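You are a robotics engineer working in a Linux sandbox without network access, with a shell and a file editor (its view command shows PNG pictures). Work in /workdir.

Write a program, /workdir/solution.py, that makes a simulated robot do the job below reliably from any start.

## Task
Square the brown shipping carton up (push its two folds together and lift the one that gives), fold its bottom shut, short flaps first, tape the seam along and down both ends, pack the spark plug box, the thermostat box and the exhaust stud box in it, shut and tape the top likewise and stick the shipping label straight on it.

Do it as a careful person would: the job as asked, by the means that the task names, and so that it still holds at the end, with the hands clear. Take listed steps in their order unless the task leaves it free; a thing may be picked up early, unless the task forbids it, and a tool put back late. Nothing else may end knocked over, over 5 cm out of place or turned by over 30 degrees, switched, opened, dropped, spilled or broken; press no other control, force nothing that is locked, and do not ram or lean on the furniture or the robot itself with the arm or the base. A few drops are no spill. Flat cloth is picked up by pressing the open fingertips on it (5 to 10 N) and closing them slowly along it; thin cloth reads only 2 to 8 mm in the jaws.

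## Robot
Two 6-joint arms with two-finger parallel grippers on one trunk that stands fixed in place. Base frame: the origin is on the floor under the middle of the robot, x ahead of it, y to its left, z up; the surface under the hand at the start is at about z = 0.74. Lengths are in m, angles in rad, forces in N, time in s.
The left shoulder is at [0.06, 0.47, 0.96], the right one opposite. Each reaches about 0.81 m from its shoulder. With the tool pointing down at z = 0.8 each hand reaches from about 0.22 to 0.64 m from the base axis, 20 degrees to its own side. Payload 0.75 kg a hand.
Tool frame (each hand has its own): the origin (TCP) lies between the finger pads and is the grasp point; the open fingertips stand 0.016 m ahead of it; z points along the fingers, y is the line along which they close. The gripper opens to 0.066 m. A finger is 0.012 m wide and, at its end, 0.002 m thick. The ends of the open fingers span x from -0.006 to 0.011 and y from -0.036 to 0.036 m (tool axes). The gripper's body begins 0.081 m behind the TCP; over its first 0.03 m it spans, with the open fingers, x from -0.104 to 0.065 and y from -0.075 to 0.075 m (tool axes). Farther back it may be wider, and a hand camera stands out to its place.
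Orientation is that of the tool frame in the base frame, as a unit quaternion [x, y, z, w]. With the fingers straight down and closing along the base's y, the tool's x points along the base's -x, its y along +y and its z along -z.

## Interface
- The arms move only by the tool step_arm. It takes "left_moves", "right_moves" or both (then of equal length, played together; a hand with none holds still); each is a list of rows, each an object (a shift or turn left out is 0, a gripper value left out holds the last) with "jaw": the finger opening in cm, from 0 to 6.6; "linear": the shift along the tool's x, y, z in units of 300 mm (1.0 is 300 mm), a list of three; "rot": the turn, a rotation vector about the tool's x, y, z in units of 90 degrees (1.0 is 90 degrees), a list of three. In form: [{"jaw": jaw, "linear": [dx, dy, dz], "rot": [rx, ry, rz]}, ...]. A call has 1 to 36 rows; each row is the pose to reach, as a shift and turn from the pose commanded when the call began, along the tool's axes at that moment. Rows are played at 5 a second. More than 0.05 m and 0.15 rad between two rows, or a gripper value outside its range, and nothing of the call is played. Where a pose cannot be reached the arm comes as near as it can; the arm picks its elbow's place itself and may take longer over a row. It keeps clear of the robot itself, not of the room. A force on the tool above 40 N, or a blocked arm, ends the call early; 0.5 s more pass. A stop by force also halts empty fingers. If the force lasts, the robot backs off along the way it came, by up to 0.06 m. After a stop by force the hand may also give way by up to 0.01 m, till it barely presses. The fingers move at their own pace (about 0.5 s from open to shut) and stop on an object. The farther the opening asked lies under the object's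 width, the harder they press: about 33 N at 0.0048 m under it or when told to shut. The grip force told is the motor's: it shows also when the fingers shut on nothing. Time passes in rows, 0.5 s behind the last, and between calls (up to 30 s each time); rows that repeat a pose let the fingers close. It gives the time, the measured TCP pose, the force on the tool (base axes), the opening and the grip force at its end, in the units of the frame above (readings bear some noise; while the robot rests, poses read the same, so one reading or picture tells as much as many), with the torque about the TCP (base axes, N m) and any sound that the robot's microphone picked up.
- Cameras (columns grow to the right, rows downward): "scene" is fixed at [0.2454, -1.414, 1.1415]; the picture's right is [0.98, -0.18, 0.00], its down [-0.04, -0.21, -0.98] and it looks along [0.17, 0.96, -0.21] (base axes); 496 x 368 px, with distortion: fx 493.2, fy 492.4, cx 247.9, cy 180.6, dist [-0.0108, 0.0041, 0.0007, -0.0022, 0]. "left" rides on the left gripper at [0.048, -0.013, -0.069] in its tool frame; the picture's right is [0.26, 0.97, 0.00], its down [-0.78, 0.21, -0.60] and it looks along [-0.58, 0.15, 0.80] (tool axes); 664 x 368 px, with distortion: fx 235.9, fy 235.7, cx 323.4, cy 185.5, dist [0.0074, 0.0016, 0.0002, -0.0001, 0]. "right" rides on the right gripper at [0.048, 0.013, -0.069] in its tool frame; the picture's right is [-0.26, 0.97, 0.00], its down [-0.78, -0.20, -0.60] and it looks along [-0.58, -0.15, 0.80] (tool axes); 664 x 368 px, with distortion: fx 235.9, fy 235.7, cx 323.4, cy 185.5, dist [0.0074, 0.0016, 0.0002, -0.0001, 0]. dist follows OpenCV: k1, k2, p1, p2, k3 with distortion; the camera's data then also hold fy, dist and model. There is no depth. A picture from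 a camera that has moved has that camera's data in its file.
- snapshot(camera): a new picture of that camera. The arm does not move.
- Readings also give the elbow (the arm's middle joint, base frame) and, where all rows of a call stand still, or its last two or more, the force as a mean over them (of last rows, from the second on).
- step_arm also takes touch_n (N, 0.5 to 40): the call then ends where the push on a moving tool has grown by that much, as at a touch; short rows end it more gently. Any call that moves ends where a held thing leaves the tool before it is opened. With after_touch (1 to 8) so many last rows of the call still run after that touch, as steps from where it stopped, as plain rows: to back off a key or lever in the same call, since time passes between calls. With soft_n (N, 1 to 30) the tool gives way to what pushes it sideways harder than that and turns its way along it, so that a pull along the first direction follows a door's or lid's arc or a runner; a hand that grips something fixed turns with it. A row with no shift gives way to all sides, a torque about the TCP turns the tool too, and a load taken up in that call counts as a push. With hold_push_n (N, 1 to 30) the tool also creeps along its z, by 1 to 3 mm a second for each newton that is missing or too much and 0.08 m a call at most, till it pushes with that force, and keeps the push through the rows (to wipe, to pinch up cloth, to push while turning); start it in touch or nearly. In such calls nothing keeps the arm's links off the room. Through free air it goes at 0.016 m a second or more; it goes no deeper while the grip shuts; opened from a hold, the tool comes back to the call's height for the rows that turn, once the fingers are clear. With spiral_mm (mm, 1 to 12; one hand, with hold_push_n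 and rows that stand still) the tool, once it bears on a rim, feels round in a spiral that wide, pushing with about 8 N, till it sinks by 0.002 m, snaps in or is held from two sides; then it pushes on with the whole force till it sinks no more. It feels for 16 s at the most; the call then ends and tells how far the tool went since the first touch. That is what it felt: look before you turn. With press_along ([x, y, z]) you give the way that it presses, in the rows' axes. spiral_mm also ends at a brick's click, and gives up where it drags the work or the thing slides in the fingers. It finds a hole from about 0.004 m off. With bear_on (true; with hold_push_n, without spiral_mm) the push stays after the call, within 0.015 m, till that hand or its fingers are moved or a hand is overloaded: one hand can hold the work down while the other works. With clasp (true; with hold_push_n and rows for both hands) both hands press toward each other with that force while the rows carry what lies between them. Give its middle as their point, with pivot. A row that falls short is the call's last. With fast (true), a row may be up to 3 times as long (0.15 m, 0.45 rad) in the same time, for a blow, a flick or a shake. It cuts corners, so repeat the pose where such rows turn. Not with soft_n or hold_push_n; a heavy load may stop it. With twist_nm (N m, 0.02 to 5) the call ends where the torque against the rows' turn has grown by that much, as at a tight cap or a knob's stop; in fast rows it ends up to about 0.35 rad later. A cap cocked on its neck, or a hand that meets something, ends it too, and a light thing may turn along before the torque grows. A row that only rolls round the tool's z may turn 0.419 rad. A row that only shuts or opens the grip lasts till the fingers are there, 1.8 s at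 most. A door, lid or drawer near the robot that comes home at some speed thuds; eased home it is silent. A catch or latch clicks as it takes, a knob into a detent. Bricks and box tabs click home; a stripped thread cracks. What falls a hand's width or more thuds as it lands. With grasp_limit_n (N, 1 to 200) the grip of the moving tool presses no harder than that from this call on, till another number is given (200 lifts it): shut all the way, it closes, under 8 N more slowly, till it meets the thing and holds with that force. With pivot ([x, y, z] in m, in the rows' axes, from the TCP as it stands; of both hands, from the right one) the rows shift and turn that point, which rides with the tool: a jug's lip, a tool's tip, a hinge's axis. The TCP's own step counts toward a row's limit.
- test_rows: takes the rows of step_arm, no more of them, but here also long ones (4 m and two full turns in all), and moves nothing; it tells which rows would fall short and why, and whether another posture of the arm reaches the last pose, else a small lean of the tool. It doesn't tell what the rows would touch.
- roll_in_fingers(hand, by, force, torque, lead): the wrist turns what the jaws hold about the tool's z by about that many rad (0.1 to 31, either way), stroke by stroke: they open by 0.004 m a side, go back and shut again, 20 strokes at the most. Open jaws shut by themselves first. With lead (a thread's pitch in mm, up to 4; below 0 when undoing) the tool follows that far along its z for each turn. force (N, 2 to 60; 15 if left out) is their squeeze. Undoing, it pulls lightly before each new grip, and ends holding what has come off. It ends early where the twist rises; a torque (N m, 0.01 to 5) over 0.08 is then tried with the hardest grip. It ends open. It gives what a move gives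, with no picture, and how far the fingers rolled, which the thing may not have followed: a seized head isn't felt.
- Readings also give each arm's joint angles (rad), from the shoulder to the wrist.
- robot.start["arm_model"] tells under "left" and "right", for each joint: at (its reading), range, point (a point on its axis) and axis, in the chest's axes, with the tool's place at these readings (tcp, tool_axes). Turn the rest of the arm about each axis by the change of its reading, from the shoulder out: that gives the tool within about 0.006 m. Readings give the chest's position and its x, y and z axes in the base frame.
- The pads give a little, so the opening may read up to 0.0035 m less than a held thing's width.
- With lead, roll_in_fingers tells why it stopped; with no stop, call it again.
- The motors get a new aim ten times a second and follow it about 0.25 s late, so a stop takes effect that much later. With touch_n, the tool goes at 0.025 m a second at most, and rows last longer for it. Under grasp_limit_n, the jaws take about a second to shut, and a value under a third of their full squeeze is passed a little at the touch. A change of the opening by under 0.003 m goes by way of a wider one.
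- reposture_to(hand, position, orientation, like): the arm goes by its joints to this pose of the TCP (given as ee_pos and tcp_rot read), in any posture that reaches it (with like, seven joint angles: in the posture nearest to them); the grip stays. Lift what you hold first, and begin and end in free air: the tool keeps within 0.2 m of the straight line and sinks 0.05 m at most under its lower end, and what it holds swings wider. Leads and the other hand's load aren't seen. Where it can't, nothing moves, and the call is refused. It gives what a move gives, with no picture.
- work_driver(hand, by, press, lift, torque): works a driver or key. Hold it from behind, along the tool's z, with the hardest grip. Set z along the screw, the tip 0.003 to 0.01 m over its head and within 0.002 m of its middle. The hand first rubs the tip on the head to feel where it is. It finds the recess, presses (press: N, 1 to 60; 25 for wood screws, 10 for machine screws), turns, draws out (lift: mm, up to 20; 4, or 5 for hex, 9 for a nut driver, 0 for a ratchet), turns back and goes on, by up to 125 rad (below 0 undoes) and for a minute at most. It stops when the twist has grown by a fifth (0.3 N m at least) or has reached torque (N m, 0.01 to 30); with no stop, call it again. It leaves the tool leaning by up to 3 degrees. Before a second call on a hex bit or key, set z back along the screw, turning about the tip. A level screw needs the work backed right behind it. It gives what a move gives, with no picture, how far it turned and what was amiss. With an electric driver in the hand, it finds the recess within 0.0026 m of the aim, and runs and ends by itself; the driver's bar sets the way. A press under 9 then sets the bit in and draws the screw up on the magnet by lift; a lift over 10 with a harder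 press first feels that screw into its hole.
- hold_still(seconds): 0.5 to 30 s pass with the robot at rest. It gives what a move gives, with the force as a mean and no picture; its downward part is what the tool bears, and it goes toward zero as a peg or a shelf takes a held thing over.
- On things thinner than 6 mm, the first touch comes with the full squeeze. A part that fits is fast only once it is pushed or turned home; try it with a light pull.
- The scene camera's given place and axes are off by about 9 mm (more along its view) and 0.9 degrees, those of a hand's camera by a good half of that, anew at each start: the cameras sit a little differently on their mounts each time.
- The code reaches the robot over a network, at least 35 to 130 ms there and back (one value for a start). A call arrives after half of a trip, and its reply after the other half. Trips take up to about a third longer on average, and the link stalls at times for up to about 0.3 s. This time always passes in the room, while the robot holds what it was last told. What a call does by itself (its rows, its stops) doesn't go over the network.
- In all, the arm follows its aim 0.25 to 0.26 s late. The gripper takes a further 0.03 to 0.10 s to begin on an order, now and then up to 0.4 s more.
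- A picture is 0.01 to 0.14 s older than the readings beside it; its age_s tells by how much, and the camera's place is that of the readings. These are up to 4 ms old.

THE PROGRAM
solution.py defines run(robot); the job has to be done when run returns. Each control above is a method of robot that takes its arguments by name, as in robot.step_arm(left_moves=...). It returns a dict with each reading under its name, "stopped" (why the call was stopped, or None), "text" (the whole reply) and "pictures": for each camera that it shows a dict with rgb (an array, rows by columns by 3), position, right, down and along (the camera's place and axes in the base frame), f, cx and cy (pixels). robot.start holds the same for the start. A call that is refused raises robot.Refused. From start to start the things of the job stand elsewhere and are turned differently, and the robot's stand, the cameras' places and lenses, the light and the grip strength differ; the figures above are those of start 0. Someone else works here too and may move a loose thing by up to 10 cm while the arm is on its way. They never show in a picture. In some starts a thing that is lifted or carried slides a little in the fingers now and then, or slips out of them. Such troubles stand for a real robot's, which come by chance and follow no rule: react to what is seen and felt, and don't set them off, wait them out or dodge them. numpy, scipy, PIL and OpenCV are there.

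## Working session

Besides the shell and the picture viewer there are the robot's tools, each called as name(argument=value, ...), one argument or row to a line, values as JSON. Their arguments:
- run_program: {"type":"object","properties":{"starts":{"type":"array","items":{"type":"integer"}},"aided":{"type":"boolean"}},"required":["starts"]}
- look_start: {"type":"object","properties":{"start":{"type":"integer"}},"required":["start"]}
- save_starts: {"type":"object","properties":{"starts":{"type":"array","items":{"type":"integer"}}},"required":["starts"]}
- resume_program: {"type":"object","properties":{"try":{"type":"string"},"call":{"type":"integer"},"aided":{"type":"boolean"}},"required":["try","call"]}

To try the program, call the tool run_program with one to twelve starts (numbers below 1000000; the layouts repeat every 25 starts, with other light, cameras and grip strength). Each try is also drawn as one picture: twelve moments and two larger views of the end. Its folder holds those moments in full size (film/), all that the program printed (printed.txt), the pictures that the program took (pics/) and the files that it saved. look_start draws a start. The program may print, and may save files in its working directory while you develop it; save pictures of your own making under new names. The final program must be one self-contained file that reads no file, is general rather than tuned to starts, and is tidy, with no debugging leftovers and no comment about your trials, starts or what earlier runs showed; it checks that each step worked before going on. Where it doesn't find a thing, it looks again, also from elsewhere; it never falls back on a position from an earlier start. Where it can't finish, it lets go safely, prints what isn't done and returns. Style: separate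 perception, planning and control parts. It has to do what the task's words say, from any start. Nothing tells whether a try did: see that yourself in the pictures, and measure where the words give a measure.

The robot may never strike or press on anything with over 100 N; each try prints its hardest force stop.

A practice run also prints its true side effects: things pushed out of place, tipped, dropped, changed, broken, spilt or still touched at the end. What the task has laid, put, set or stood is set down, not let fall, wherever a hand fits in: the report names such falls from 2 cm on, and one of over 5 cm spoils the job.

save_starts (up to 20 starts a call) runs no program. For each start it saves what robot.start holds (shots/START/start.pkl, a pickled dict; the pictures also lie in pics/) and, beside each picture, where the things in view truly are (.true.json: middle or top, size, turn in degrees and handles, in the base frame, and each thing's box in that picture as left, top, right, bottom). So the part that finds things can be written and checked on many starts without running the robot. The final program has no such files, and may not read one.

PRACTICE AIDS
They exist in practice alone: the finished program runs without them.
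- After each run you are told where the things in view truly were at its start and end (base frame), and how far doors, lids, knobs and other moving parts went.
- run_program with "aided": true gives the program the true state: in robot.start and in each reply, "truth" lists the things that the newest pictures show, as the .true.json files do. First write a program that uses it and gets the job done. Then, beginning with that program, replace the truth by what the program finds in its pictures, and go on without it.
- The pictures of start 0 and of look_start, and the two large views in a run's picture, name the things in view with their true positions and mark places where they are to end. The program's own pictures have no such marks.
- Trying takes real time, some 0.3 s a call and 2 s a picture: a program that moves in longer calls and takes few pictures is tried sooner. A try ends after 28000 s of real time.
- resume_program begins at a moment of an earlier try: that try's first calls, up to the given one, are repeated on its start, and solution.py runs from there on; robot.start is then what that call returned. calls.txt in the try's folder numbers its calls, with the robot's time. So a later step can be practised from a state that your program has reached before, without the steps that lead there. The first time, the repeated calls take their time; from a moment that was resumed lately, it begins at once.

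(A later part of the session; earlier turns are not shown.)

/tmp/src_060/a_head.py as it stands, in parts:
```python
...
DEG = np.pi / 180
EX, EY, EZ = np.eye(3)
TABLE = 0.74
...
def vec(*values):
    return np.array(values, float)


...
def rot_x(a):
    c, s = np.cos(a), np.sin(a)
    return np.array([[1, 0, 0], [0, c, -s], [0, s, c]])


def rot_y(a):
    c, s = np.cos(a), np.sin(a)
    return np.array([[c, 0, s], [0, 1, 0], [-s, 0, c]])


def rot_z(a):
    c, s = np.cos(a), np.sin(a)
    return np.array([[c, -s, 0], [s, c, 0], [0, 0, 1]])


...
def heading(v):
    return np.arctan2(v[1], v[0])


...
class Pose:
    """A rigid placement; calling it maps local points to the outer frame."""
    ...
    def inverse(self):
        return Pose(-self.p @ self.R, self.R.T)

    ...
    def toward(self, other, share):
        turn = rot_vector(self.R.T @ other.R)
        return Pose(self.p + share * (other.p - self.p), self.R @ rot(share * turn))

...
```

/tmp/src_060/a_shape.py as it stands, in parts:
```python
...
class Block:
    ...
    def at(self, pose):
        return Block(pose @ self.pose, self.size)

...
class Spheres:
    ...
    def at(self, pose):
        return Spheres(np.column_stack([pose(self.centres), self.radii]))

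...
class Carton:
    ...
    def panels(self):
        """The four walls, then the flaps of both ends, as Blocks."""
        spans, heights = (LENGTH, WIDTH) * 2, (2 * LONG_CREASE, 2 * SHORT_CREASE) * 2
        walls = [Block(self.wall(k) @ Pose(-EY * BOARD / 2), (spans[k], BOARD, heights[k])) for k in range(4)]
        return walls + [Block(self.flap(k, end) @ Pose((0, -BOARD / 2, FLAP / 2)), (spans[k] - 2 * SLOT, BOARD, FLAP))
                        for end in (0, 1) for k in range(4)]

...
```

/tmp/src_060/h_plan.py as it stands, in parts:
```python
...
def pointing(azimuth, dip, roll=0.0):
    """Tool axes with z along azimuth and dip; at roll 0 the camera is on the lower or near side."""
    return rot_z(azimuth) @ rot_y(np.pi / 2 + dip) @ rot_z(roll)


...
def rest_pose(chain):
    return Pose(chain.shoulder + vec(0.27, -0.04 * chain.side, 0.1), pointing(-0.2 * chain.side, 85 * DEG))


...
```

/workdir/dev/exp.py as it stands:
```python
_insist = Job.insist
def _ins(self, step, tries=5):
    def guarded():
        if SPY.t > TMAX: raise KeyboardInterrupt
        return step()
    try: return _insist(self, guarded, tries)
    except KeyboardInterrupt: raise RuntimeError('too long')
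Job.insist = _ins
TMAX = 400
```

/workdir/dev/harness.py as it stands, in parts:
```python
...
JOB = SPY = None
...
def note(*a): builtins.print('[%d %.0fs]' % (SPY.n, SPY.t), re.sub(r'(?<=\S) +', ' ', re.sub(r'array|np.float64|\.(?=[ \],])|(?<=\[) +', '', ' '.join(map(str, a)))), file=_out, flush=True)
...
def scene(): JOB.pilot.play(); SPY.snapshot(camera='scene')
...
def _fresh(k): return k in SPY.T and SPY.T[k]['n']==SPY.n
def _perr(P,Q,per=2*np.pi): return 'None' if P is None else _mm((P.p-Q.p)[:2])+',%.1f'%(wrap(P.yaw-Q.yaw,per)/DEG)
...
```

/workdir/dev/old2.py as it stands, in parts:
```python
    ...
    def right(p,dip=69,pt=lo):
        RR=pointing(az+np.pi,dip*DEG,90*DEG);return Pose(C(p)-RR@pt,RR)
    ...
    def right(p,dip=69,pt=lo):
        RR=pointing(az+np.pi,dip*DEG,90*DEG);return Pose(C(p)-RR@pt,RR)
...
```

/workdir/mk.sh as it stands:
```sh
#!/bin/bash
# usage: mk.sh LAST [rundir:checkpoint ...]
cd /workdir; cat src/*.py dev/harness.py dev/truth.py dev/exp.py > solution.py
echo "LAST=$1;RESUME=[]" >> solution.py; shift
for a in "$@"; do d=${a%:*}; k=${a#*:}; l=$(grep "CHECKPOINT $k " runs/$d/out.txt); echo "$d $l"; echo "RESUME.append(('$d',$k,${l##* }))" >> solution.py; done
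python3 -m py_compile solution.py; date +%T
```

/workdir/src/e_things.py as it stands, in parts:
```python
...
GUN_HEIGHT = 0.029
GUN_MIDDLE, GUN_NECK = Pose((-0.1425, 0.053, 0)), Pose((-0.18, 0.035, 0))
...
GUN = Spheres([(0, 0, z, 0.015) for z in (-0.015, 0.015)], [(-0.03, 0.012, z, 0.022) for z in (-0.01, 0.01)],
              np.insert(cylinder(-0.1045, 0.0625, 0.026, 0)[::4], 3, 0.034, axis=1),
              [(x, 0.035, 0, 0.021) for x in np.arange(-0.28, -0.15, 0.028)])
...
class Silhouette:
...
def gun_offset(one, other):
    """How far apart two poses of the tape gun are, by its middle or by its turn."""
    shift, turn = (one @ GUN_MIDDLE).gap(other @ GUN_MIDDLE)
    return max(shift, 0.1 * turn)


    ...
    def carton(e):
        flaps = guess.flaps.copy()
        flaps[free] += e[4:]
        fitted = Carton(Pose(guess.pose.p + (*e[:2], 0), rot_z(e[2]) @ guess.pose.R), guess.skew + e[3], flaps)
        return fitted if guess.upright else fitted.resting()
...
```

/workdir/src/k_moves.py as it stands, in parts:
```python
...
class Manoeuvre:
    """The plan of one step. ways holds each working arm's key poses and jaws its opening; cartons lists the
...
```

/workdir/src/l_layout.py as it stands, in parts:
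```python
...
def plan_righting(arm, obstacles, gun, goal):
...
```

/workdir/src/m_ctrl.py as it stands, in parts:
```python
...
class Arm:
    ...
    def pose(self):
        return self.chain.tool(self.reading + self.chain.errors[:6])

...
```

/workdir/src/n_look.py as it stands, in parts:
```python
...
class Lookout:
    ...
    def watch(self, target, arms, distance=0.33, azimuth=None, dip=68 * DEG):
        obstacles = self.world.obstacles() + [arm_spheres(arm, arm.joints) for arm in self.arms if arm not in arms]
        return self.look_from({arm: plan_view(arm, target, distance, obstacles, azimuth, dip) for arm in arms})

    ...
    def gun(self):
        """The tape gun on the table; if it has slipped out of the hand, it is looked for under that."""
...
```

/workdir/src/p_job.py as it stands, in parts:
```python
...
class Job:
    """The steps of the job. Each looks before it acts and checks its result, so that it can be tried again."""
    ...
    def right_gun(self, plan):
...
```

```bash
cd /workdir; cat src/m_ctrl.py; grep -n "def plan_righting" -A22 src/l_layout.py
```

```text
# =============================================================================
# Control
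# =============================================================================

ROW_TIME, ROWS_A_CALL = 0.2, 36
FAST, BRISK, SLOW, CREEP = 0.2, 0.12, 0.06, 0.025
TURN_RADIUS, LEAST_BEND = 0.3, 0.07
LOOSE_GRIP, FULL_GRIP = 9, 200


class Blocked(Failure):
    """A move was stopped or fell short."""


class Arm:
    """One arm's aim and the command that leads its soft, sticking joints there."""

    def __init__(self, name, start):
        self.name = name
        self.chain = Chain(name, start)
        self.read(start)
        self.jaw = JAW_OPEN
        self.let_go()
        self.lead = np.array([[-2.5, -50, -7, -3, -3.5, -2], [2.5, 11, 7, 3, 3.5, 2]]) * 1e-3
        self.sent = self.read_pose
        self.aim_where_it_is()

    def read(self, reply):
        self.reading = six(reply[self.name + "_joint angles"])
        self.read_pose = Pose(reply[self.name + "_ee_pos"], Rotation.from_quat(reply[self.name + "_tcp_rot"]).as_matrix())
        self.force = np.array(reply[self.name + "_wrist_force"])
        self.opening, self.grip_force = reply[self.name + "_gripper_width"], reply[self.name + "_grasp_force"]

    def aim_where_it_is(self):
        self.queued = self.sent
        self.goal = self.reading.copy()
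        self.sense = np.zeros(6)

    @property
    def pose(self):
        return self.chain.tool(self.reading + self.chain.errors[:6])

    @property
    def joints(self):
        return self.goal + self.chain.errors[:6]

    @property
    def aim(self):
        return self.chain.tool(self.joints)

    @property
    def lag(self):
        return self.aim.p - self.pose.p

    @property
    def loaded(self):
        return len(self.load.rows) > 0

    @property
    def has_lost_hold(self):
        return self.held_width is not None and self.opening < self.held_width / 2

    def let_go(self):
        self.load, self.held_width = Spheres(), None

    def row(self, pose, jaw):
        step = self.sent.inverse() @ pose
        return {"jaw": round(100 * jaw, 3), "linear": (step.p / 0.3).tolist(), "rot": (rot_vector(step.R) / (90 * DEG)).tolist()}

    def _lead_scale(self):
        """Lifting the shoulder takes the more lead the farther out the wrist is."""
        scale = np.ones((2, 6))
        scale[0, 1] = np.hypot(*(self.chain.links(self.goal)[1] - self.chain.shoulder)[:2])
        return scale

    def command(self, joints):
        """Take these joint angles as the aim; gives the pose to command for them."""
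        goal = joints - self.chain.errors[:6]
        self.sense = np.clip(self.sense + (goal - self.goal) / 0.0012, -1, 1)
        self.goal = goal
        back, forth = self.lead * self._lead_scale()
        return self.chain.tool(goal + back + (forth - back) * (self.sense + 1) / 2) - self.chain.errors[12:]

    def learn(self, gain):
        """After a move in free air, adapt the leads to how far the joints have stayed behind."""
        behind, scale = np.clip(self.goal - self.reading, -0.03, 0.03), self._lead_scale()
        for j in np.flatnonzero(np.abs(self.sense) > 0.9):
            way = int(self.sense[j] > 0)
            self.lead[way, j] += gain * behind[j] / scale[way, j]
            if j > 2:
                self.lead[1 - way, j] += 0.7 * gain * behind[j]

    @property
    def bend(self):
        return np.sign(self.joints[4])

    def track(self, path):
        """A path as a function from its share to joint angles. It is a Route, a Pose to reach in a straight line,
        a list of such Poses, or a function from the share to a Pose, which is joined from the present aim."""
        if isinstance(path, Route):
            return path
        if isinstance(path, (Pose, list)):
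            path = polyline([self.aim] + (path if isinstance(path, list) else [path]))
        bend, offset = self.bend, self.aim.p - path(0).p
        return lambda share: self.reach(path(share) + (1 - share) * offset, bend)

    def reach(self, pose, bend):
        """Joint angles for a pose; where the wrist would pass a limit, the tool is turned a little about the vertical."""
        for turn in sorted(range(-6, 7), key=abs):
            joints = self.chain.solve(Pose(pose.p, rot_z(turn * DEG) @ pose.R), bend)
            if joints is not None and np.abs(joints - self.joints).max() < 250 * DEG:
                return joints
        raise Failure(f"the {self.name} arm cannot reach {np.round(pose.p, 3)}")

    def ready_for(self, poses, bend=None):
        """Joint angles for the first pose, in a posture from which the further ones can follow."""
        if not bend or self.chain.ease(poses, bend) == -np.inf:
            ease, bend = self.chain.best_bend(poses, self.bend)
            if ease == -np.inf:
                raise Failure(f"the {self.name} arm cannot work at {np.round(poses[0].p, 3)}")
        return self.chain.solve(poses[0], bend)


class Controller:
    """Plays paths of true tool poses on the robot and takes its pictures."""

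    def __init__(self, robot):
        self.robot = robot
        self.left, self.right = self.arms = [Arm(name, robot.start) for name in ("left", "right")]
        self.rows = []
        self.heard = ""

    def _call(self, control, **arguments):
        try:
            reply = control(**arguments)
        except self.robot.Refused as refusal:
            self.halt()
            raise Failure(str(refusal)) from None
        for arm in self.arms:
            arm.read(reply)
        self.heard += str(reply.get("heard", ""))
        return reply

    def halt(self):
        self.rows = []
        for arm in self.arms:
            arm.aim_where_it_is()

    def look(self, arm):
        self.play()
        return View(self.robot.snapshot(camera=arm.name)["pictures"][arm.name], arm.chain, arm.reading)

    def queue(self, paths, speed=BRISK, jaws=None):
        """Add rows for paths that run together, {arm: path}, easing in and out."""
        tracks = {arm: arm.track(path) for arm, path in paths.items()}
        shares = np.linspace(0, 1, 49)
        steps = np.full(48, 1e-9)
        for arm, track in tracks.items():
            joints = np.array([track(share) for share in shares])
            if np.abs(np.diff(np.vstack([arm.joints, joints]), axis=0)).max() > 0.7:
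                raise Failure(f"the {arm.name} wrist would have to flip")
            poses = [arm.chain.tool(q) for q in joints]
            steps = np.max([steps, [stride(a, b) for a, b in zip(poses, poses[1:])],
                            0.15 * np.abs(np.diff(joints, axis=0)).max(1)], 0)
        marks = np.concatenate([[0], np.cumsum(steps)])
        count = int(np.ceil(marks[-1] / (speed * ROW_TIME))) + (2 if marks[-1] > 0.012 else 0)
        pace = np.minimum(1, np.minimum(np.arange(1, count + 1) / 2, np.arange(count, 0, -1) ** 1.5 / 6))
        for arm, jaw in (jaws or {}).items():
            arm.jaw = jaw
        for share in np.interp(np.cumsum(pace) / pace.sum() * marks[-1], marks, shares):
            self._add_row({arm: self._command(arm, track(share)) for arm, track in tracks.items()})

    def _command(self, arm, joints):
        """Rows cannot take the wrist through its straight position, so it hops over that."""
        bend = joints[4] - arm.chain.errors[4]
        joints[4] += np.copysign(max(abs(bend), LEAST_BEND), bend) - bend
        if bend * arm.goal[4] < 0:
            self._reposture(arm, joints)
        return arm.command(joints)

    def _reposture(self, arm, joints):
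        self.play()
        pose = arm.sent = arm.queued = arm.command(joints)
        self._call(self.robot.reposture_to, hand=arm.name, position=pose.p.tolist(), like=np.insert(arm.goal, 2, 0).tolist(),
                   orientation=Rotation.from_matrix(pose.R).as_quat().tolist())

    def _add_row(self, commands):
        gaps = [arm.queued.gap(pose) for arm, pose in commands.items()]
        parts = 1 + int(max([max(shift / 0.049, turn / 0.148) for shift, turn in gaps], default=0))
        for k in range(parts, 0, -1):
            for arm, pose in commands.items():
                arm.queued = arm.queued.toward(pose, 1 / k)
            self.rows.append([(arm.queued, arm.jaw) for arm in self.arms])

    def play(self, **options):
        """Play the queued rows. Where the robot wrongly takes a thing to have left a hand, they go on."""
        while self.rows:
            rows = self.rows[:ROWS_A_CALL]
            moves = {arm.name + "_moves": [arm.row(*row) for row in column] for arm, column in zip(self.arms, zip(*rows))}
            reply = self._call(self.robot.step_arm, **moves, **options)
            stop = reply["stopped"] or ""
            for arm, (pose, _) in zip(self.arms, rows[-1]):
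                arm.sent = arm.read_pose if stop else pose
            slip = re.search(r"row (\d+).*left the tool", stop)
            del self.rows[:max(1, int(slip[1]) - 1) if slip else ROWS_A_CALL]
            troubles = [stop] if stop and not slip else [reply[key] for key in reply if "out of reach" in key]
            for arm in self.arms:
                if arm.has_lost_hold:
                    arm.let_go()
                    troubles.append(f"the {arm.name} hand has lost its hold")
            if any(troubles):
                self.halt()
                raise Blocked(troubles[-1])

    def move(self, paths, speed=BRISK, jaws=None, **options):
        self.queue(paths, speed, jaws)
        self.play(**options)

    def travel(self, paths, speed=FAST, jaws=None, within=None):
        """A move through free air; with a tolerance, it is corrected until the tools are within it."""
        self.move(paths, speed, jaws)
        for _ in range(3):
            for arm in paths:
                arm.learn(0.8 if within else 0.4)
            paths = [arm for arm in paths if within and arm.pose.gap(arm.aim)[0] > within]
            if not paths:
                break
            for arm in paths:
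                behind = arm.goal - arm.reading
                arm.sense = np.where(np.abs(behind) > 0.002, np.sign(behind), arm.sense)
            self._add_row({arm: arm.command(arm.joints) for arm in paths})
            self.play()

    def press(self, paths, rounds, speed=SLOW):
        """A move against a load. The aim keeps its lead on the path, and gains as much as the tool stays behind."""
        leads = {arm: arm.aim.p - path(0).p for arm, path in paths.items()}
        self.move({arm: lambda share, arm=arm: paths[arm](share) + leads[arm] for arm in paths}, speed)
        for _ in range(rounds):
            self.move({arm: path(1) + np.clip(arm.lag, -0.025, 0.025) for arm, path in paths.items()}, CREEP)

    def pause(self, seconds):
        for _ in range(round(seconds / ROW_TIME)):
            self._add_row({})
        self.play()

    def grip(self, arm, jaw):
        """Set the fingers' opening, which lets go of what they hold."""
        arm.jaw = jaw
        arm.let_go()
        self.pause(0.4)

    def limit_grip(self, arm, force):
        self.play()
        self._call(self.robot.step_arm, **{arm.name + "_moves": [arm.row(arm.sent, arm.jaw)] * 2}, grasp_limit_n=force)

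    def seize(self, arm, what, width, within, jaw):
        """Shut the fingers on a thing of this width; if they miss it, they open again to jaw."""
        self.grip(arm, 0.0)
        if abs(arm.opening - width) > within:
            self.grip(arm, jaw)
            raise Failure(f"the fingers missed the {what}")
        arm.held_width = arm.opening


class Pilot(Controller):
    """Takes the hands from place to place, round the things of the world."""

    def __init__(self, robot, world):
        super().__init__(robot)
        self.world = world

    def go(self, ways, speed=FAST, jaws=None, within=None, bend=None):
        """Bring each arm to the first of its poses, {arm: poses}, in a posture that suits them all."""
        for arm, jaw in (jaws or {}).items():
            arm.jaw = jaw
        goals = {arm: arm.ready_for(poses, bend) for arm, poses in ways.items()}
        for stage in plan_routes(self.arms, goals, self.world.obstacles()):
            self.travel(stage, speed, within=within)

    def begin(self, ways, speed=FAST, jaws=None, within=None, bend=None):
        """Like go, with an idle arm taken out of the way."""
        self.go({**{arm: [rest_pose(arm.chain)] for arm in self.arms}, **ways}, speed, jaws, within, bend)

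    def retreat(self, arms, back, up):
        """Draw the tools back along their axes and up, or as much of that as they can."""
        for share in (1, 0.6, 0.3):
            goals = {arm: arm.aim + share * (up * EZ - back * arm.aim.R[:, 2]) for arm in arms}
            if all(arm.chain.ease([arm.aim, goal], arm.bend) > -np.inf for arm, goal in goals.items()):
                return self.move(goals)

    def touch_table(self, poses):
        """Lower the fingertips onto the table at these poses; gives how much higher than planned each met it."""
        self.travel({arm: pose + 0.014 * EZ for arm, pose in poses.items()}, BRISK, within=0.001)
        for depth in (0.002, 0.005):
            with suppress(Blocked):
                self.move({arm: pose - depth * EZ for arm, pose in poses.items() if arm.force[2] < 18}, CREEP)
        return [(arm.pose.p - pose.p)[2] for arm, pose in poses.items()]

    def clasp(self, plan, squeeze):
        """Close both hands on a thing until together they stay this far behind their aims; gives the aims' gap."""
        self.travel({arm: plan.clasp(arm, 0, 0.012) + 0.008 * EZ for arm in self.arms}, BRISK, within=0.002)
        self.queue({arm: plan.clasp(arm, 0, 0.01) for arm in self.arms}, SLOW)
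        inward, gap = unit(plan.clasp(self.left, 0, 0).p - plan.clasp(self.left, 0, 0.01).p), 0.003 - squeeze / 2
        for _ in range(6):
            self.move({arm: plan.clasp(arm, 0, gap) for arm in self.arms}, CREEP)
            missing = squeeze - (self.left.lag - self.right.lag) @ inward
            if abs(missing) < 0.0025:
                return gap
            gap -= missing / 2
        raise Failure("the carton is not between the hands")
149:def plan_righting(arm, obstacles, gun, goal):
150-    def work(*choice):
151-        righting = Righting(arm, gun, goal, *choice)
152-        yield from (righting, righting.laying)
153-    choices = product((-0.27, -0.25, -0.225), (0, 10, -10, 20, -20), (0, np.pi), (90, 72, 108, 55, 125), ((60, 90), (45, 80), (30, 70)))
154-    options = [(10 * (x + 0.27) + 0.03 * abs(lean) + 0.004 * (abs(dip - 90) + 60 - dips[0]),
155-                partial(work, x, lean * DEG, roll, vec(dip, *dips) * DEG)) for x, lean, roll, dip, dips in choices]
156-    return choose(options, obstacles, "picking up the tape gun")[0]
157-
158-
159-def plan_labelling(arms, carton, label):
160-    """A Peeling and the Labelling that follows from it."""
161-    def work(peeling, *choice):
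162-        yield peeling
163-        yield Labelling(peeling, arms[peeling.arm is arms[0]], carton, *choice)
164-    peelings = [Peeling(arm, label, askew * DEG, roll * np.pi / 2)
165-                for arm in arms for askew in (0, 12, -12, 25, -25, 38, -38) for roll in (1, -1)]
166-    peelings = [peeling for peeling in peelings if peeling.volume.gaps(carton.panels()).min() > 0.015]
167-    options = [(1.5 * abs(peeling.askew) + 0.01 * abs(dip - 60) + 0.05 * roll, partial(work, peeling, flap, turn, dip * DEG, roll))
168-               for peeling in peelings for flap in (1, -1) for turn in (0, np.pi) for dip in (60, 45, 80) for roll in (0, np.pi)]
169-    return choose(options, ROBOT_STAND, "labelling")
170-
171-
```

```bash
cd /workdir; cat dev/lib.py; cat dev/truth.py; cat dev/ed.py; cat dev/s.sh dev/r.sh; ls runs | tail -8; df -h /workdir | tail -1
```

```text
import pickle,glob,sys,os,time
sys.path.insert(0,'/workdir')
from mont import mont
exec(compile(''.join(open(f).read() for f in sorted(glob.glob('/workdir/src/*.py'))),'/workdir/solution.py','exec'))
np.set_printoptions(precision=4,suppress=True,linewidth=220)
def note(*a):print(*a)
START=pickle.load(open('/workdir/shots/0/start.pkl','rb'))
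CH={h:Chain(h,START) for h in('left','right')};LC,RC=CH['left'],CH['right']
def rundir(d):return sorted(glob.glob(f'/workdir/runs/{d}*'))[0] if not os.path.isdir(f'/workdir/runs/{d}') else f'/workdir/runs/{d}'
def load(d):return pickle.load(open(rundir(d)+'/log.pkl','rb'))
def truth(r):return {x['name'].replace('brown shipping ','').replace('carton ',''):x for x in r.get('truth',[])}
class Fixed:
    white=None;name='scene'
    def __init__(s,p):
        U,_,V=np.linalg.svd(np.c_[p['right'],p['down'],p['along']]);s.P=Pose(p['position'],U@V);s.white=vec(0.03,-.15)
    def camera(s,r,e=None):return s.P
def views(d,scene=False):
    L=load(d);ch={h:Chain(h,START) for h in CH};o=[];T={}
    for h in ch:ch[h].errors=np.r_[L[-1]['errors'][h],0,0,0][:15];ch[h].white=L[-1]['white'][h]
    for e in L:
        T={**T,**{k:dict(x,n=e['n']) for k,x in truth(e['r']).items()}}
        for h,p in e['r']['pictures'].items():
            if h=='scene' and not scene:continue
            v=View(p,Fixed(p),None) if h=='scene' else View(p,ch[h],six(e['state'][h+'_joint angles']))
            v.n=e['n'];v.T=T;v.state=e['state'];v.raw=p['rgb'];v.chains=ch;o.append(v)
    return o
def img(v,s=1,g=.8):return cv2.resize((255*(v.raw[...,::-1]/255.)**g).astype(np.uint8),None,fx=s,fy=s,interpolation=cv2.INTER_CUBIC)
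def draw(im,v,P,col=(0,0,255),closed=True,pose=None):
    s=im.shape[1]/v.size[0];cv2.polylines(im,[np.round(np.clip((v.project(P,pose)+.5)*s-.5,-1e4,1e4)*16).astype(np.int32)],closed,col,1,cv2.LINE_AA,4)
def drawblock(im,v,b,col=(0,0,255)):
    c=b.corners
    for f in([0,1,3,2],[4,5,7,6],[0,1,5,4],[2,3,7,6]):draw(im,v,c[f],col)
exec(open('/workdir/dev/truth.py').read())
def feas(ch,poses):
    o=[]
    for b in(1,-1):
        Q=[ch.solve(p,b) for p in poses]
        if any(q is None for q in Q):o.append('%d: fail %s'%(b,''.join('x' if q is None else '.' for q in Q)));continue
        Q=np.array(Q);sp=[np.linalg.norm(ch.links(q)[1]-ch.shoulder) for q in Q]
        o.append('%d: span %.2f-%.2f '%(b,min(sp),max(sp))+' '.join('%d..%d'%(a,c) for a,c in zip(Q.min(0)[3:]/DEG,Q.max(0)[3:]/DEG))+' jump %d'%(np.abs(np.diff(Q,axis=0)).max()/DEG if len(Q)>1 else 0))
    return ' | '.join(o)
def steps(d):
    T={}
    for e in load(d):
        T={**T,**{k:dict(x,n=e['n']) for k,x in truth(e['r']).items()}};e['T']=T
        e['tool']={h:CH[h].tool(six(e['state'][h+'_joint angles'])+e['errors'][h][:6])+np.r_[e['errors'][h],0,0,0][12:15] for h in CH}
        yield e
def crop(v,P,half=.1,size=330,blocks=(),pts=()):
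    c=v.project(P);z=v.pose.local(P)[2];s=size/2/(half*v.focal[0]/z);M=np.float32([[s,0,size/2-s*c[0]],[0,s,size/2-s*c[1]]])
    im=cv2.warpAffine(img(v,1,.7),M,(size,size),flags=cv2.INTER_CUBIC)
    f=lambda X:np.round(np.clip(v.project(X)*s+M[:,2],-3e3,3e3)*16).astype(np.int32)
    for b in blocks:
        for k in([0,1,3,2],[4,5,7,6],[0,1,5,4],[2,3,7,6]):cv2.polylines(im,[f(b.corners[k])],True,(0,255,0),1,cv2.LINE_AA,4)
    for p in pts:cv2.polylines(im,[cv2.convexHull(f(p))],True,(255,0,0),1,cv2.LINE_AA,4)
    return im
def views43(s,true=False):
    V=views('043_start%d'%s);TR={(s,h):x for s,h,x,q in pickle.load(open('/tmp/cal2.pkl','rb'))}
    for c,e in zip(V[0].chains.values(),pickle.load(open('/tmp/cal3.pkl','rb'))[s]):c.errors=TR[s,c.name] if true else e
    return V
def perr(P,Q,per=2*np.pi):return None if P is None else '%d,%d,%.1f'%(*((P.p-Q.p)[:2]*1e3).round(),wrap(P.yaw-Q.yaw,per)/DEG)
def pmap(f,it):
    from multiprocessing import Pool
    cv2.setNumThreads(0);return Pool(2).map(f,it,1)
def true_feeder(T):t=T['label feeder'];return on_table(*t['centre'][:2],(t['yaw']+90)*DEG)
def table_gun(T):g=T['red tape gun'];return on_table(*g['centre'][:2],g['yaw']*DEG,.029)@Pose((.1425,-.053,0))
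import json
def start_truth(s):
    T={}
    for f in glob.glob('/workdir/shots/%d/pics/*.true.json'%s):
        j=json.load(open(f));j=j if isinstance(j,list) else next(v for v in j.values() if isinstance(v,list))
        T.update(truth({'truth':j}))
    return T
class _U(pickle.Unpickler):
    def persistent_load(s,i):return None if i=='spy' else globals()[i[2:]]
def job_at(d,k):return _U(open(rundir(d)+'/ck_%d.pkl'%k,'rb')).load()[0]
WN=['front','right','back','left']
def true_carton(T=None):
    T=T or SPY.T
    n=max(v.get('n',0) for k,v in T.items() if 'now' in v)
    w=max((T[k] for k in('right wall','left wall','back wall') if k in T),key=lambda v:v.get('n',0))
    sk=(180-w['now'] if 'back' in w['name'] else w['now'])*DEG
    fl=[[T.get(f'{s} {e} flap',{'now':0})['now']*DEG for s in WN] for e in('bottom','top')]
    K=Carton(Pose(),sk,fl);names=['carton','right wall','back wall','left wall']+[f'{s} {e} flap' for e in('bottom','top') for s in WN]
    A,B=[],[]
    for i,(nm,b) in enumerate(zip(names,K.panels())):
        if nm in T and T[nm].get('n',0)==n:
            A.append(b.pose.p);B.append(T[nm]['centre'])
            if i>3:A.append(K.flap(i%4,i//4-1).p);B.append(T[nm]['pivot'])
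            elif i:A.append(K.wall(i)((-(WIDTH if i%2 else LENGTH)/2,0,0)));B.append(T[nm]['pivot'])
    A,B=np.array(A),np.array(B);U,_,V=np.linalg.svd((B-B.mean(0)).T@(A-A.mean(0)));R=U@np.diag([1,1,np.linalg.det(U@V)])@V
    K.pose=Pose(B.mean(0)-R@A.mean(0),R);K.err=np.abs(K.pose(A)-B).max();return K
def upright(K):
    if K.pose.R[2,2]<-.7:K=Carton(K.pose@Pose(R=rot_x(np.pi)),np.pi-K.skew,K.flaps[::-1][:,[2,1,0,3]])
    return K
def true_box(name,T=None):
    t=(T or SPY.T)[name];return Block(Pose(t['centre'],rot_z(t['yaw']*DEG)),t['size'])
def sub(f,*pairs):
    f='/workdir/'+(f if '/' in f else 'src/'+f+'.py');s=open(f).read()
    for a,b in zip(pairs[::2],pairs[1::2]):
        assert a in s,(f,a);s=s.replace(a,b)
    open(f,'w').write(s)
def cut(f,a,b,new):
    f='/workdir/'+(f if '/' in f else 'src/'+f+'.py');s=open(f).read();i=s.index(a);j=s.index(b,i+1) if b else len(s);open(f,'w').write(s[:i]+new+s[j:])
#!/bin/bash
# brief of runs
for d in /workdir/runs/$1*; do echo "== $(basename $d)"; grep -E "TROUBLE|Traceback|TAPE|!!|on carton|survey| in -?[0-9]" $d/out.txt | grep -v "heard snap$" | cut -c1-${2:-190}; tail -1 $d/out.txt | cut -c1-60; done
#!/bin/bash
# taping lines
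grep -E "roll|band|TAPE|TROUBLE|held gun|Traceback|stopped" /workdir/runs/$1*/out.txt -h | sed -E 's/ [0-9]+s\] roll/]/; s/ K [-0-9,]+//; s/999,0,0,0/look/' | cut -c1-130
056_start27
057_start27
058_start27
059_start27
060_start29
060_start30
061_start27
062_start27
/dev/vda        252G   13G   69G  15% /
```

```bash
cd /workdir; cat dev/dry1.py; sed -n 1,60p src/l_layout.py; cat src/i_route.py
```

```text
exec(open('/workdir/dev/lib.py').read())
import traceback
def probe(*a):pass
def where(): return '<'.join('%s:%d'%(f.name,f.lineno) for f in traceback.extract_tb(sys.exc_info()[2])[:0:-1])
def job(s):
    global note
    out=[];note=lambda *a:out.append(' '.join(map(str,a))) if a[0]!='TAPE' else 0
    W=pickle.load(open('/workdir/worlds/%d.pkl'%s,'rb'))
    class Fake:
        Refused=RuntimeError;start=START;t=0;n=0;p=0;hops=0
        def step_arm(s,**k):
            r={k:v for k,v in START.items() if 'reach' not in k};s.t+=.6+.2*len(k.get('left_moves',[]));s.n+=1;r['stopped']=None;r['heard']='snap rip';r['left_wrist_force']=[0,0,18]
            for a in J.arms:
                r[a.name+'_joint angles']=list(np.insert(a.goal,2,0));w=0;tip=a.aim(FINGERTIP)
                r[a.name+'_ee_pos']=a.aim.p;r[a.name+'_tcp_rot']=Rotation.from_matrix(a.aim.R).as_quat()
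                for b in J.world.goods.values():
                    if b.distance(tip)<0:w=b.size[0]
                if J.world.gun and GUN.at(J.world.gun).distance(tip)<.01:w=.022
                if a.jaw==0 and 0<a.opening<.06 and not w and getattr(a,'held',0):w=a.opening
                if a.jaw==0 and not w and J.world.carton and J.world.carton.panels()[6].distance(tip)<.03 and not J.world.carton.upright:w=.003
                a.held=w if a.jaw==0 else 0
                r[a.name+'_gripper_width']=max(a.jaw,w)
            return r
        def reposture_to(s,**k):s.hops+=1;s.t+=2;return s.step_arm()
    R=Fake();J=Job(R);L=J.lookout;w=J.world
    def look(arm):J.pilot.play();R.p+=1
    J.pilot.look=look
    def survey():w.__dict__.update({k:v for k,v in W.__dict__.items()});L.calibration=Calibration([]);L.calibration.places.append(vec(*W.flat.p[:2],W.flat.yaw));L.calibration.relocate=lambda v:True
    L.survey=survey
    G=globals();G['track_carton']=lambda v,g,gun,t:(g[0],0);G['carton_has_moved']=lambda *a:False;G['gun_lies_at']=G['shows_in_carton']=lambda *a:True;G['track_gun']=lambda v,e:e;G['measure_tape']=lambda *a:[.06,.06]
    G['find_goods']=lambda name,views,table,floor=0:w.goods.get(name) if not floor else Block(w.carton.pose,GOODS[name][1]);G['find_gun']=lambda v,table:w.gun;G['find_feeder']=lambda v,table:w.feeder;G['find_label']=lambda v,expected,m:expected
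    G['roller_aside']=lambda *a:0
    def clasp(plan,sq):
        J.pilot.move({a:plan.clasp(a,0,.012) for a in J.arms});J.pilot.move({a:plan.clasp(a,0,-.004) for a in J.arms});return -.004
    J.pilot.clasp=clasp
    exec(open('/workdir/dev/dry_patch.py').read(),{**G,**locals()})
    t0=time.time();ts=[]
    try:
        for k,(what,step) in enumerate(J.steps()):J.insist(step,1);ts.append(round(R.t))
    except Exception as e:out.append('END %d %s %r'%(k,where(),e))
    if not J.manoeuvres:return str((s,out))
    out.insert(0,'merit %.1f %s'%(min(m.merit(w.furniture) for m in J.manoeuvres),' '.join(perr(p,Pose())[:-2] for p in(J.squaring_station,J.folding_station,J.taping_station,w.carton.pose))))
    return '%d: %s calls %d pics %d hops %d cpu %d %s'%(s,ts[-1],R.n,R.p,R.hops,time.time()-t0,' '.join(out[:1]+out[1:][-1:]))
print(*pmap(job,list(map(int,sys.argv[1:])) or sorted(int(f[:-4]) for f in os.listdir('/workdir/worlds'))),sep='\n')


# =============================================================================
# Planning: where on the table to work
# =============================================================================

def appraise(make, fixtures, at_least):
    """The least merit of the manoeuvres that a function yields, and those; it gives up below at_least."""
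    merit, manoeuvres = 1.0, []
    try:
        for manoeuvre in make():
            manoeuvres.append(manoeuvre)
            merit = min(merit, manoeuvre.merit(fixtures, at_least))
            if merit <= at_least:
                break
    except Failure:
        merit = -np.inf
    return merit, manoeuvres


def choose(options, fixtures, what):
    """Of options, each a cost and a function that yields manoeuvres, the manoeuvres with the best merit less cost."""
    best, chosen = -2.5, None
    for cost, make in sorted(options, key=lambda option: option[0]):
        if 1 - cost > best:
            merit, manoeuvres = appraise(make, fixtures, best + cost)
            if merit - cost > best:
                best, chosen = merit - cost, manoeuvres
    if not chosen:
        raise Failure(f"there is no room or reach for {what}")
    return chosen


def upright_carton(station, on_flaps):
    return Carton(station, flaps=[[0] * 4, [0 if on_flaps else np.pi / 2] * 4]).resting()


def stations(table, ideal, xs, ys, yaws):
    """Places for the carton on the table, each with a cost for being off the ideal and for a corner that overhangs."""
    for place in product(xs, ys, vec(*yaws) * DEG):
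        overhang = table.distance(Block(on_table(*place), (LENGTH + 0.02, WIDTH + 0.02, 0)).corners).max()
        if overhang < 0.04:
            yield np.linalg.norm((place - ideal) * (4, 4, 1.2)) + 12 * overhang, on_table(*place)


def plan_taping_station(arms, table, fixtures):
    def work(station):
        for on_flaps in (False, True):
            carton = upright_carton(station, on_flaps).folded(np.pi / 2, np.pi / 2)
            taping = Taping(arms, carton)
            yield from (taping, taping.steadying, carrying(arms, carton, station))
    places = stations(table, vec(0.36, -0.17, -59 * DEG), np.arange(0.34, 0.45, 0.02), np.arange(-0.2, -0.15, 0.015), (-56, -59, -62, -65))
    manoeuvres = choose([(cost, partial(work, station)) for cost, station in places], fixtures, "taping")
    return station_of(manoeuvres[0].cartons[0]), manoeuvres


def plan_folding_station(arms, table, fixtures, taping_station):
    def work(station):
        low, tall = upright_carton(station, False), upright_carton(station, True)
        yield LongFolding(arms, low.folded(np.pi / 2, Splaying.REST))


# =============================================================================
# Planning: ways through free air
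# =============================================================================

CLEARANCE = 0.03
TABLE_TOP = Block(on_table(0.5, 0, 0, -0.1), (2, 3, 0.2))
ROBOT_STAND = [Block(Pose((-0.03, 0, 0.795)), (0.4, 1.2, 0.07)),
               *(Block(Pose((0.06, y, 0.9)), (0.15, 0.15, 0.16)) for y in (-0.47, 0.47))]
# Where things may be before the table has been looked at.
UNSEEN = [Block(on_table(0.5, 0, 0, 0.05), (2, 3, 0.1)), Block(on_table(0.85, 0, 0, 0.15), (0.4, 3, 0.3))]
JOINT_LEVER = vec(0.45, 0.45, 0.35, 0.15, 0.2, 0.1)


@lru_cache
def hand_spheres(jaw):
    """Spheres that cover the hand, in the tool frame."""
    finger = [(x, jaw / 2 + out, z, radius) for x, out, z, radius in (
        (0.003, 0, 0.012, 0.004), (0.003, 0.001, 0.001, 0.008), (0.002, 0.003, -0.014, 0.012),
        (-0.007, 0.011, -0.035, 0.011), (0.011, 0.011, -0.035, 0.011),
        (-0.015, 0.017, -0.06, 0.013), (0.015, 0.017, -0.06, 0.013))]
    rail = [(x, y, z, 0.012) for x, z in ((-0.018, -0.089), (0.018, -0.089), (-0.018, -0.103), (0.018, -0.103))
            for y in (0.011, 0.039, 0.067)]
    cameras = [(0.05, 0.012, -0.077, 0.016), (-0.09, 0.015, -0.115, 0.018)]
    half = np.array(finger + rail + cameras)
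    return Spheres(half, half * vec(1, -1, 1, 1), [(-0.055, 0, -0.14, 0.02), (-0.085, 0, -0.133, 0.028)],
                   [(0, 0, z, 0.036) for z in (-0.135, -0.168, -0.2)])


def arm_spheres(arm, joints, jaw=None):
    """Spheres that cover the hand, what it holds, and the arm's two long links."""
    elbow, wrist, tool = arm.chain.links(joints)
    links = np.vstack([np.linspace(wrist, elbow, 9)[1:], np.linspace(elbow, arm.chain.shoulder, 9)[1:4]])
    hand = Spheres(hand_spheres(jaw or arm.jaw).rows, arm.load.rows)
    return Spheres(hand.at(tool).rows, np.insert(links, 3, 0.03, axis=1))


class Route:
    """A way through sets of joint angles; calling it gives the angles at a share of the way."""

    def __init__(self, *stops):
        self.stops = np.array(stops)
        self.marks = np.cumsum([0, *np.linalg.norm(np.diff(self.stops, axis=0) * JOINT_LEVER, axis=1) + 1e-9])

    def __call__(self, share):
        return np.array([np.interp(share * self.marks[-1], self.marks, column) for column in self.stops.T])

    def shares(self):
        return np.linspace(0, 1, 3 + int(self.marks[-1] / 0.02))[1:-1]


def detours(chain, start, goal):
    """Joint angles by way of which the arm may get round things."""
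    stops = []
    rest = chain.solve(rest_pose(chain))
    for q in (start, goal, (start + goal) / 2):
        tool = chain.tool(q)
        stops += [chain.solve(tool + lift * EZ - back * tool.R[:, 2], np.sign(q[4])) for lift, back in
                  ((0.05, 0), (0.12, 0), (0.22, 0), (0, 0.05), (0, 0.12), (0.08, 0.08), (0.18, 0.12))]
        stops += [q - vec(0, 0.35, 0, 0, 0, 0), q - vec(0, 0.7, -0.3, 0, 0, 0), np.concatenate([rest[:3], q[3:]])]
    stops = np.array([q for q in stops if q is not None])
    scatter = np.random.default_rng(0).normal(size=(2,) + stops.shape) * 0.35 - vec(0, 0.15, 0, 0, 0, 0)
    stops = np.clip(np.vstack([stops, *(stops + scatter)]), chain.low, chain.high)
    outward = [chain.mirror @ (chain.links(q)[1] - chain.shoulder) @ direction(q[0]) for q in stops]
    return stops[(np.abs(stops[:, 4]) > 0.15) & (stops[:, 2] > 0.7) & (np.array(outward) > 0.1)]


def find_route(arm, goal, obstacles):
    """The shortest Route to the goal that keeps clear of the obstacles, or None."""
    ends = [(spheres, spheres.gaps(obstacles)) for spheres in (arm_spheres(arm, q) for q in (arm.joints, goal))]

    def clear(q):
        spheres = arm_spheres(arm, q)
        needed = [gaps - 0.004 + 0.12 * np.linalg.norm(spheres.centres - end.centres, axis=1).max() for end, gaps in ends]
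        return (spheres.gaps(obstacles) > np.minimum(np.min(needed, 0), CLEARANCE)).all()

    def passable(*stops):
        leg = Route(*stops)
        return all(clear(leg(share)) for share in leg.shares())

    if passable(arm.joints, goal):
        return Route(arm.joints, goal)
    stops = np.array([arm.joints, goal] + [q for q in detours(arm.chain, arm.joints, goal) if clear(q)])
    cost = np.linalg.norm((stops[:, None] - stops) * JOINT_LEVER, axis=2) + 0.08
    proven = set()
    for _ in range(1500):
        onward, legs = dijkstra(cost, indices=1, return_predecessors=True)[1], [(0, 0)]
        if onward[0] < 0:
            break
        while legs[-1][1] != 1:
            legs.append((legs[-1][1], onward[legs[-1][1]]))
        for a, b in legs[1:]:
            if (a, b) not in proven and not passable(stops[a], stops[b]):
                cost[a, b] = cost[b, a] = np.inf
                break
            proven.add((a, b))
        else:
            return Route(*[stops[b] for _, b in legs])
    return None


def plan_routes(arms, goals, obstacles):
    """Routes to the goals, {arm: joint angles}, as a list of stages in each of which the arms move together."""
    for order in (arms, arms[::-1]):
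        routes, place = {}, {arm: arm.joints for arm in arms}
        for arm, other in (order, order[::-1]):
            if arm in goals:
                routes[arm] = find_route(arm, goals[arm], obstacles + [arm_spheres(other, place[other])])
                place[arm] = goals[arm]
        if all(routes.values()):
            if len(routes) == 2:
                pairs = ([arm_spheres(arm, routes[arm](share)) for arm in arms] for share in np.linspace(0.1, 0.9, 25))
                if all(one.gaps([other])[0] > CLEARANCE for one, other in pairs):
                    return [routes]
            return [{arm: route} for arm, route in routes.items()]
    raise Failure("no free way for the arms")
```

```bash
cd /workdir; cp dev/exp.py dev/exp_base.py; cat >> dev/exp.py <<'EOF'

class _Flip(Manoeuvre):
    HEEL = Pose((0.012, 0, 0.027))
    def __init__(self, arm, gun, goal, x, lean, roll, dips):
        point, half_turn = vec(x, GUN_NECK.p[1], 0), np.pi * (gun.R[2, 2] * goal.R[2, 2] < 0)
        take = Pose(gun(point), rot_z(gun.yaw) @ rot_x(lean) @ pointing(0, dips[0], roll))
        nearer = take.toward(rest_pose(arm.chain), 0.4).p
        hung = Pose((*nearer[:2], TABLE + 0.05 - x), pointing(gun.yaw, (dips[0] + np.pi / 2) / 2, roll))
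        lay = [Pose((goal @ self.HEEL @ Pose(R=rot_y(-rise)) @ self.HEEL.inverse())(point) - 0.004 * EZ,
                    pointing(goal.yaw, np.interp(rise, (0, np.pi / 2), dips[:0:-1]), roll + half_turn))
               for rise in np.linspace(np.pi / 2, 0, 7)]
        self.ways, self.jaws = {arm: [take @ Pose(-0.06 * EZ), take, take + 0.06 * EZ, hung]}, {arm: 0.055}
        self.laying = Manoeuvre({arm: [lay[0] + 0.035 * EZ, *lay]}, self.jaws)
        self.load = GUN.at(hung.inverse() @ Pose(hung.p, rot_z(gun.yaw) @ rot_y(np.pi / 2) @ rot_z(-gun.yaw) @ gun.R) @ Pose(-point))
def _g():
    scene(); g = SPY.T['red tape gun']; note('GUN', 'fresh' if _fresh('red tape gun') else 'OLD', {k: g[k] for k in g if k not in ('name', 'n', 'box')}, 'w', JOB.right.opening, JOB.right.grip_force, 'tcp', JOB.right.pose.p)
_probe0 = probe
def probe(kind, *a):
    return _g() if kind == 'hung' else _probe0(kind, *a)
def _test():
    global Righting
    J = JOB; W = J.world; arm = J.right
    J.gun_home = home = J.lookout.gun(); _g()
    obstacles = W.furniture + W.carton.panels()
    goal = home @ GUN_MIDDLE @ Pose(R=rot_x(np.pi)) @ GUN_MIDDLE.inverse()
    keep, Righting = Righting, _Flip
    try: plan = plan_righting(arm, obstacles, home, goal)
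    finally: Righting = keep
    J.right_gun(plan); _g()
    W.gun = goal
    for dip, az in ((104, 0.), (85, 0.3)):
        J.lookout.watch(goal((-0.15, 0.04, 0)), [arm], 0.3, azimuth=az, dip=dip * DEG)
    g = SPY.T['red tape gun']; c, h = np.array(g['centre']), np.array(g['handles'][0])
    yaw = heading(c - h) + np.arctan2(.017, .0934)
    true = Pose((*c[:2], TABLE + GUN_HEIGHT), rot_z(yaw) @ rot_x(np.pi)) @ GUN_MIDDLE.inverse()
    note('flipped err', _perr(goal, true))
    J.right_gun(plan_righting(arm, obstacles, true, home)); _g()
    note('offset', gun_offset(J.lookout.gun(), home))
_steps = Job.steps
Job.steps = lambda self: _steps(self)[:5] + [('test', _test)]
Job.insist = lambda self, step: step()
EOF
./mk.sh 5 056_start27:4
```

```text
056_start27 [156 292s] CHECKPOINT 4 292.0
07:50:15
```

resume_program(
  try="056_start27",
  call=156,
  aided=true,
)

```text
start 27: the program ran to its end; ended at 342 s after 23 calls; force stops 1, the hardest at 40 N; side effects: pc gun is still touched; picture: runs/063_start27/film.png
truly, at the start (base frame, m): brown shipping carton middle [0.416, -0.079, 0.742], turned -101.0 degrees; spark plug box middle [0.552, 0.275, 0.76], turned 171.0 degrees; brown shipping carton inside top [0.372, -0.07, 0.818], turned -101.0 degrees; thermostat box middle [0.351, 0.173, 0.76], turned 173.0 degrees; exhaust stud box middle [0.495, 0.115, 0.755], turned 145.0 degrees; shipping label middle [0.627, 0.085, 0.815], turned -66.0 degrees; brown shipping carton back bottom flap middle [0.299, -0.208, 0.751], turned to 0.0 degrees (shut 90.0, open 0.0); brown shipping carton front bottom flap middle [0.329, -0.061, 0.742], turned to 0.0 degrees (shut 90.0, open 0.0); brown shipping carton left bottom flap middle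 [0.34, -0.028, 0.748], turned to 0.0 degrees (shut 90.0, open 0.0); brown shipping carton back wall middle [0.387, -0.226, 0.751], turned to 178.0 degrees (shut 90.0, open 0.0); brown shipping carton left wall middle [0.423, -0.044, 0.748], turned to 2.0 degrees (shut 90.0, open 0.0); brown shipping carton back top flap middle [0.474, -0.243, 0.751], turned to 0.0 degrees (shut 90.0, open 0.0); brown shipping carton front top flap middle [0.503, -0.096, 0.742], turned to 0.0 degrees (shut 90.0, open 0.0); brown shipping carton left top flap middle [0.506, -0.061, 0.748], turned to 0.0 degrees (shut 90.0, open 0.0); label feeder middle [0.657, 0.099, 0.777], turned -66.0 degrees
truly, at the end (base frame, m): brown shipping carton middle [0.29, 0.001, 0.866], turned -75.0 degrees; spark plug box middle [0.552, 0.275, 0.76], turned 171.0 degrees; brown shipping carton inside top [0.364, 0.021, 0.911], turned -75.0 degrees; thermostat box middle [0.371, 0.376, 0.76], turned 179.0 degrees; exhaust stud box middle [0.504, 0.391, 0.755], turned 90.0 degrees; shipping label middle [0.627, 0.085, 0.815], turned -66.0 degrees; red tape gun middle [0.371, -0.448, 0.823], turned 92.0 degrees; brown shipping carton left wall middle [0.336, 0.126, 0.866], turned to 87.7 degrees (shut 90.0, open 0.0); brown shipping carton left bottom flap middle [0.345, 0.089, 0.913], turned to 90.7 degrees (shut 90.0, open 0.0); brown shipping carton left top flap middle [0.336, 0.126, 0.782], turned to 0.0 degrees (shut 90.0, open 0.0); brown shipping carton back bottom flap middle [0.411, 0.027, 0.941], turned to 50.7 degrees (shut 90.0, open 0.0); brown shipping carton front bottom flap middle [0.319, 0.009, 0.941], turned to 52.2 degrees (shut 90.0, open 0.0)
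truly, parts that move: brown shipping carton back bottom flap turns from 90 (shut) to 0 (open) degrees: 0 at the start, 0 to 50.7 on the way, 50.7 at the end; brown shipping carton front bottom flap turns from 90 (shut) to 0 (open) degrees: 0 at the start, 0 to 52.2 on the way, 52.2 at the end; brown shipping carton left bottom flap turns from 90 (shut) to 0 (open) degrees: 0 at the start, 0 to 90.7 on the way, 90.7 at the end; brown shipping carton back wall turns from 90 (shut) to 0 (open) degrees: 178 at the start, 92.3 to 178 on the way, 92.3 at the end; brown shipping carton left wall turns from 90 (shut) to 0 (open) degrees: 2 at the start, 2 to 87.7 on the way, 87.7 at the end; brown shipping carton back top flap turns from 90 (shut) to 0 (open) degrees: 0 at the start, 0 to 0 on the way, 0 at the end; brown shipping carton front top flap turns from 90 (shut) to 0 (open) degrees: 0 at the start, -0.4 to 0 on the way, -0.4 at the end; brown shipping carton left top flap turns from 90 (shut) to 0 (open) degrees: 0 at the start, 0 to 0 on the way, 0 at the end
5 Blocked('stopped in row 30 (right hand): the force on the tool passed its limit at 40 N (t
```

```bash
cd /workdir; cut -c1-330 runs/063*/out.txt
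```

```text
[158 296s] gun err -4,-3,-0.7
[159 296s] GUN fresh {'centre': [0.454, -0.536, 0.769], 'size': [0.307, 0.125, 0.058], 'yaw': 10.0, 'tilt': 0, 'foot_top_z': [0.74, 0.798], 'handles': [[0.365, -0.569, 0.769]]} w 0.066 0.0 tcp [0.463 -0.5292 0.9903]
[168 314s] GUN fresh {'centre': [0.324, -0.51, 0.912], 'size': [0.307, 0.125, 0.058], 'yaw': -168.0, 'tilt': 98, 'foot_top_z': [0.755, 1.069], 'handles': [[0.339, -0.524, 1.005]]} w 0.0217 21.3 tcp [0.3282 -0.524 1.0583]
[173 333s] GUN fresh {'centre': [0.625, -0.514, 0.897], 'size': [0.307, 0.125, 0.058], 'yaw': 14.0, 'tilt': 93, 'foot_top_z': [0.742, 1.052], 'handles': [[0.617, -0.498, 0.991]]} w 0.022 8.7 tcp [0.6264 -0.4979 1.0464]
[174 340s] !! stopped in row 30 (right hand) the force on the tool passed its limit at 40 N (the readings are from after the stop); the commanded pose is n
[176 342s] Traceback play:2181<move:2185<right_gun:2874<_test:3237<<lambda>:3249 Blocked('stopped in row 30 (right hand): the force on the tool passed its limit at 40 N (the readings are from after the stop); the commanded pose is now the measured one')
```

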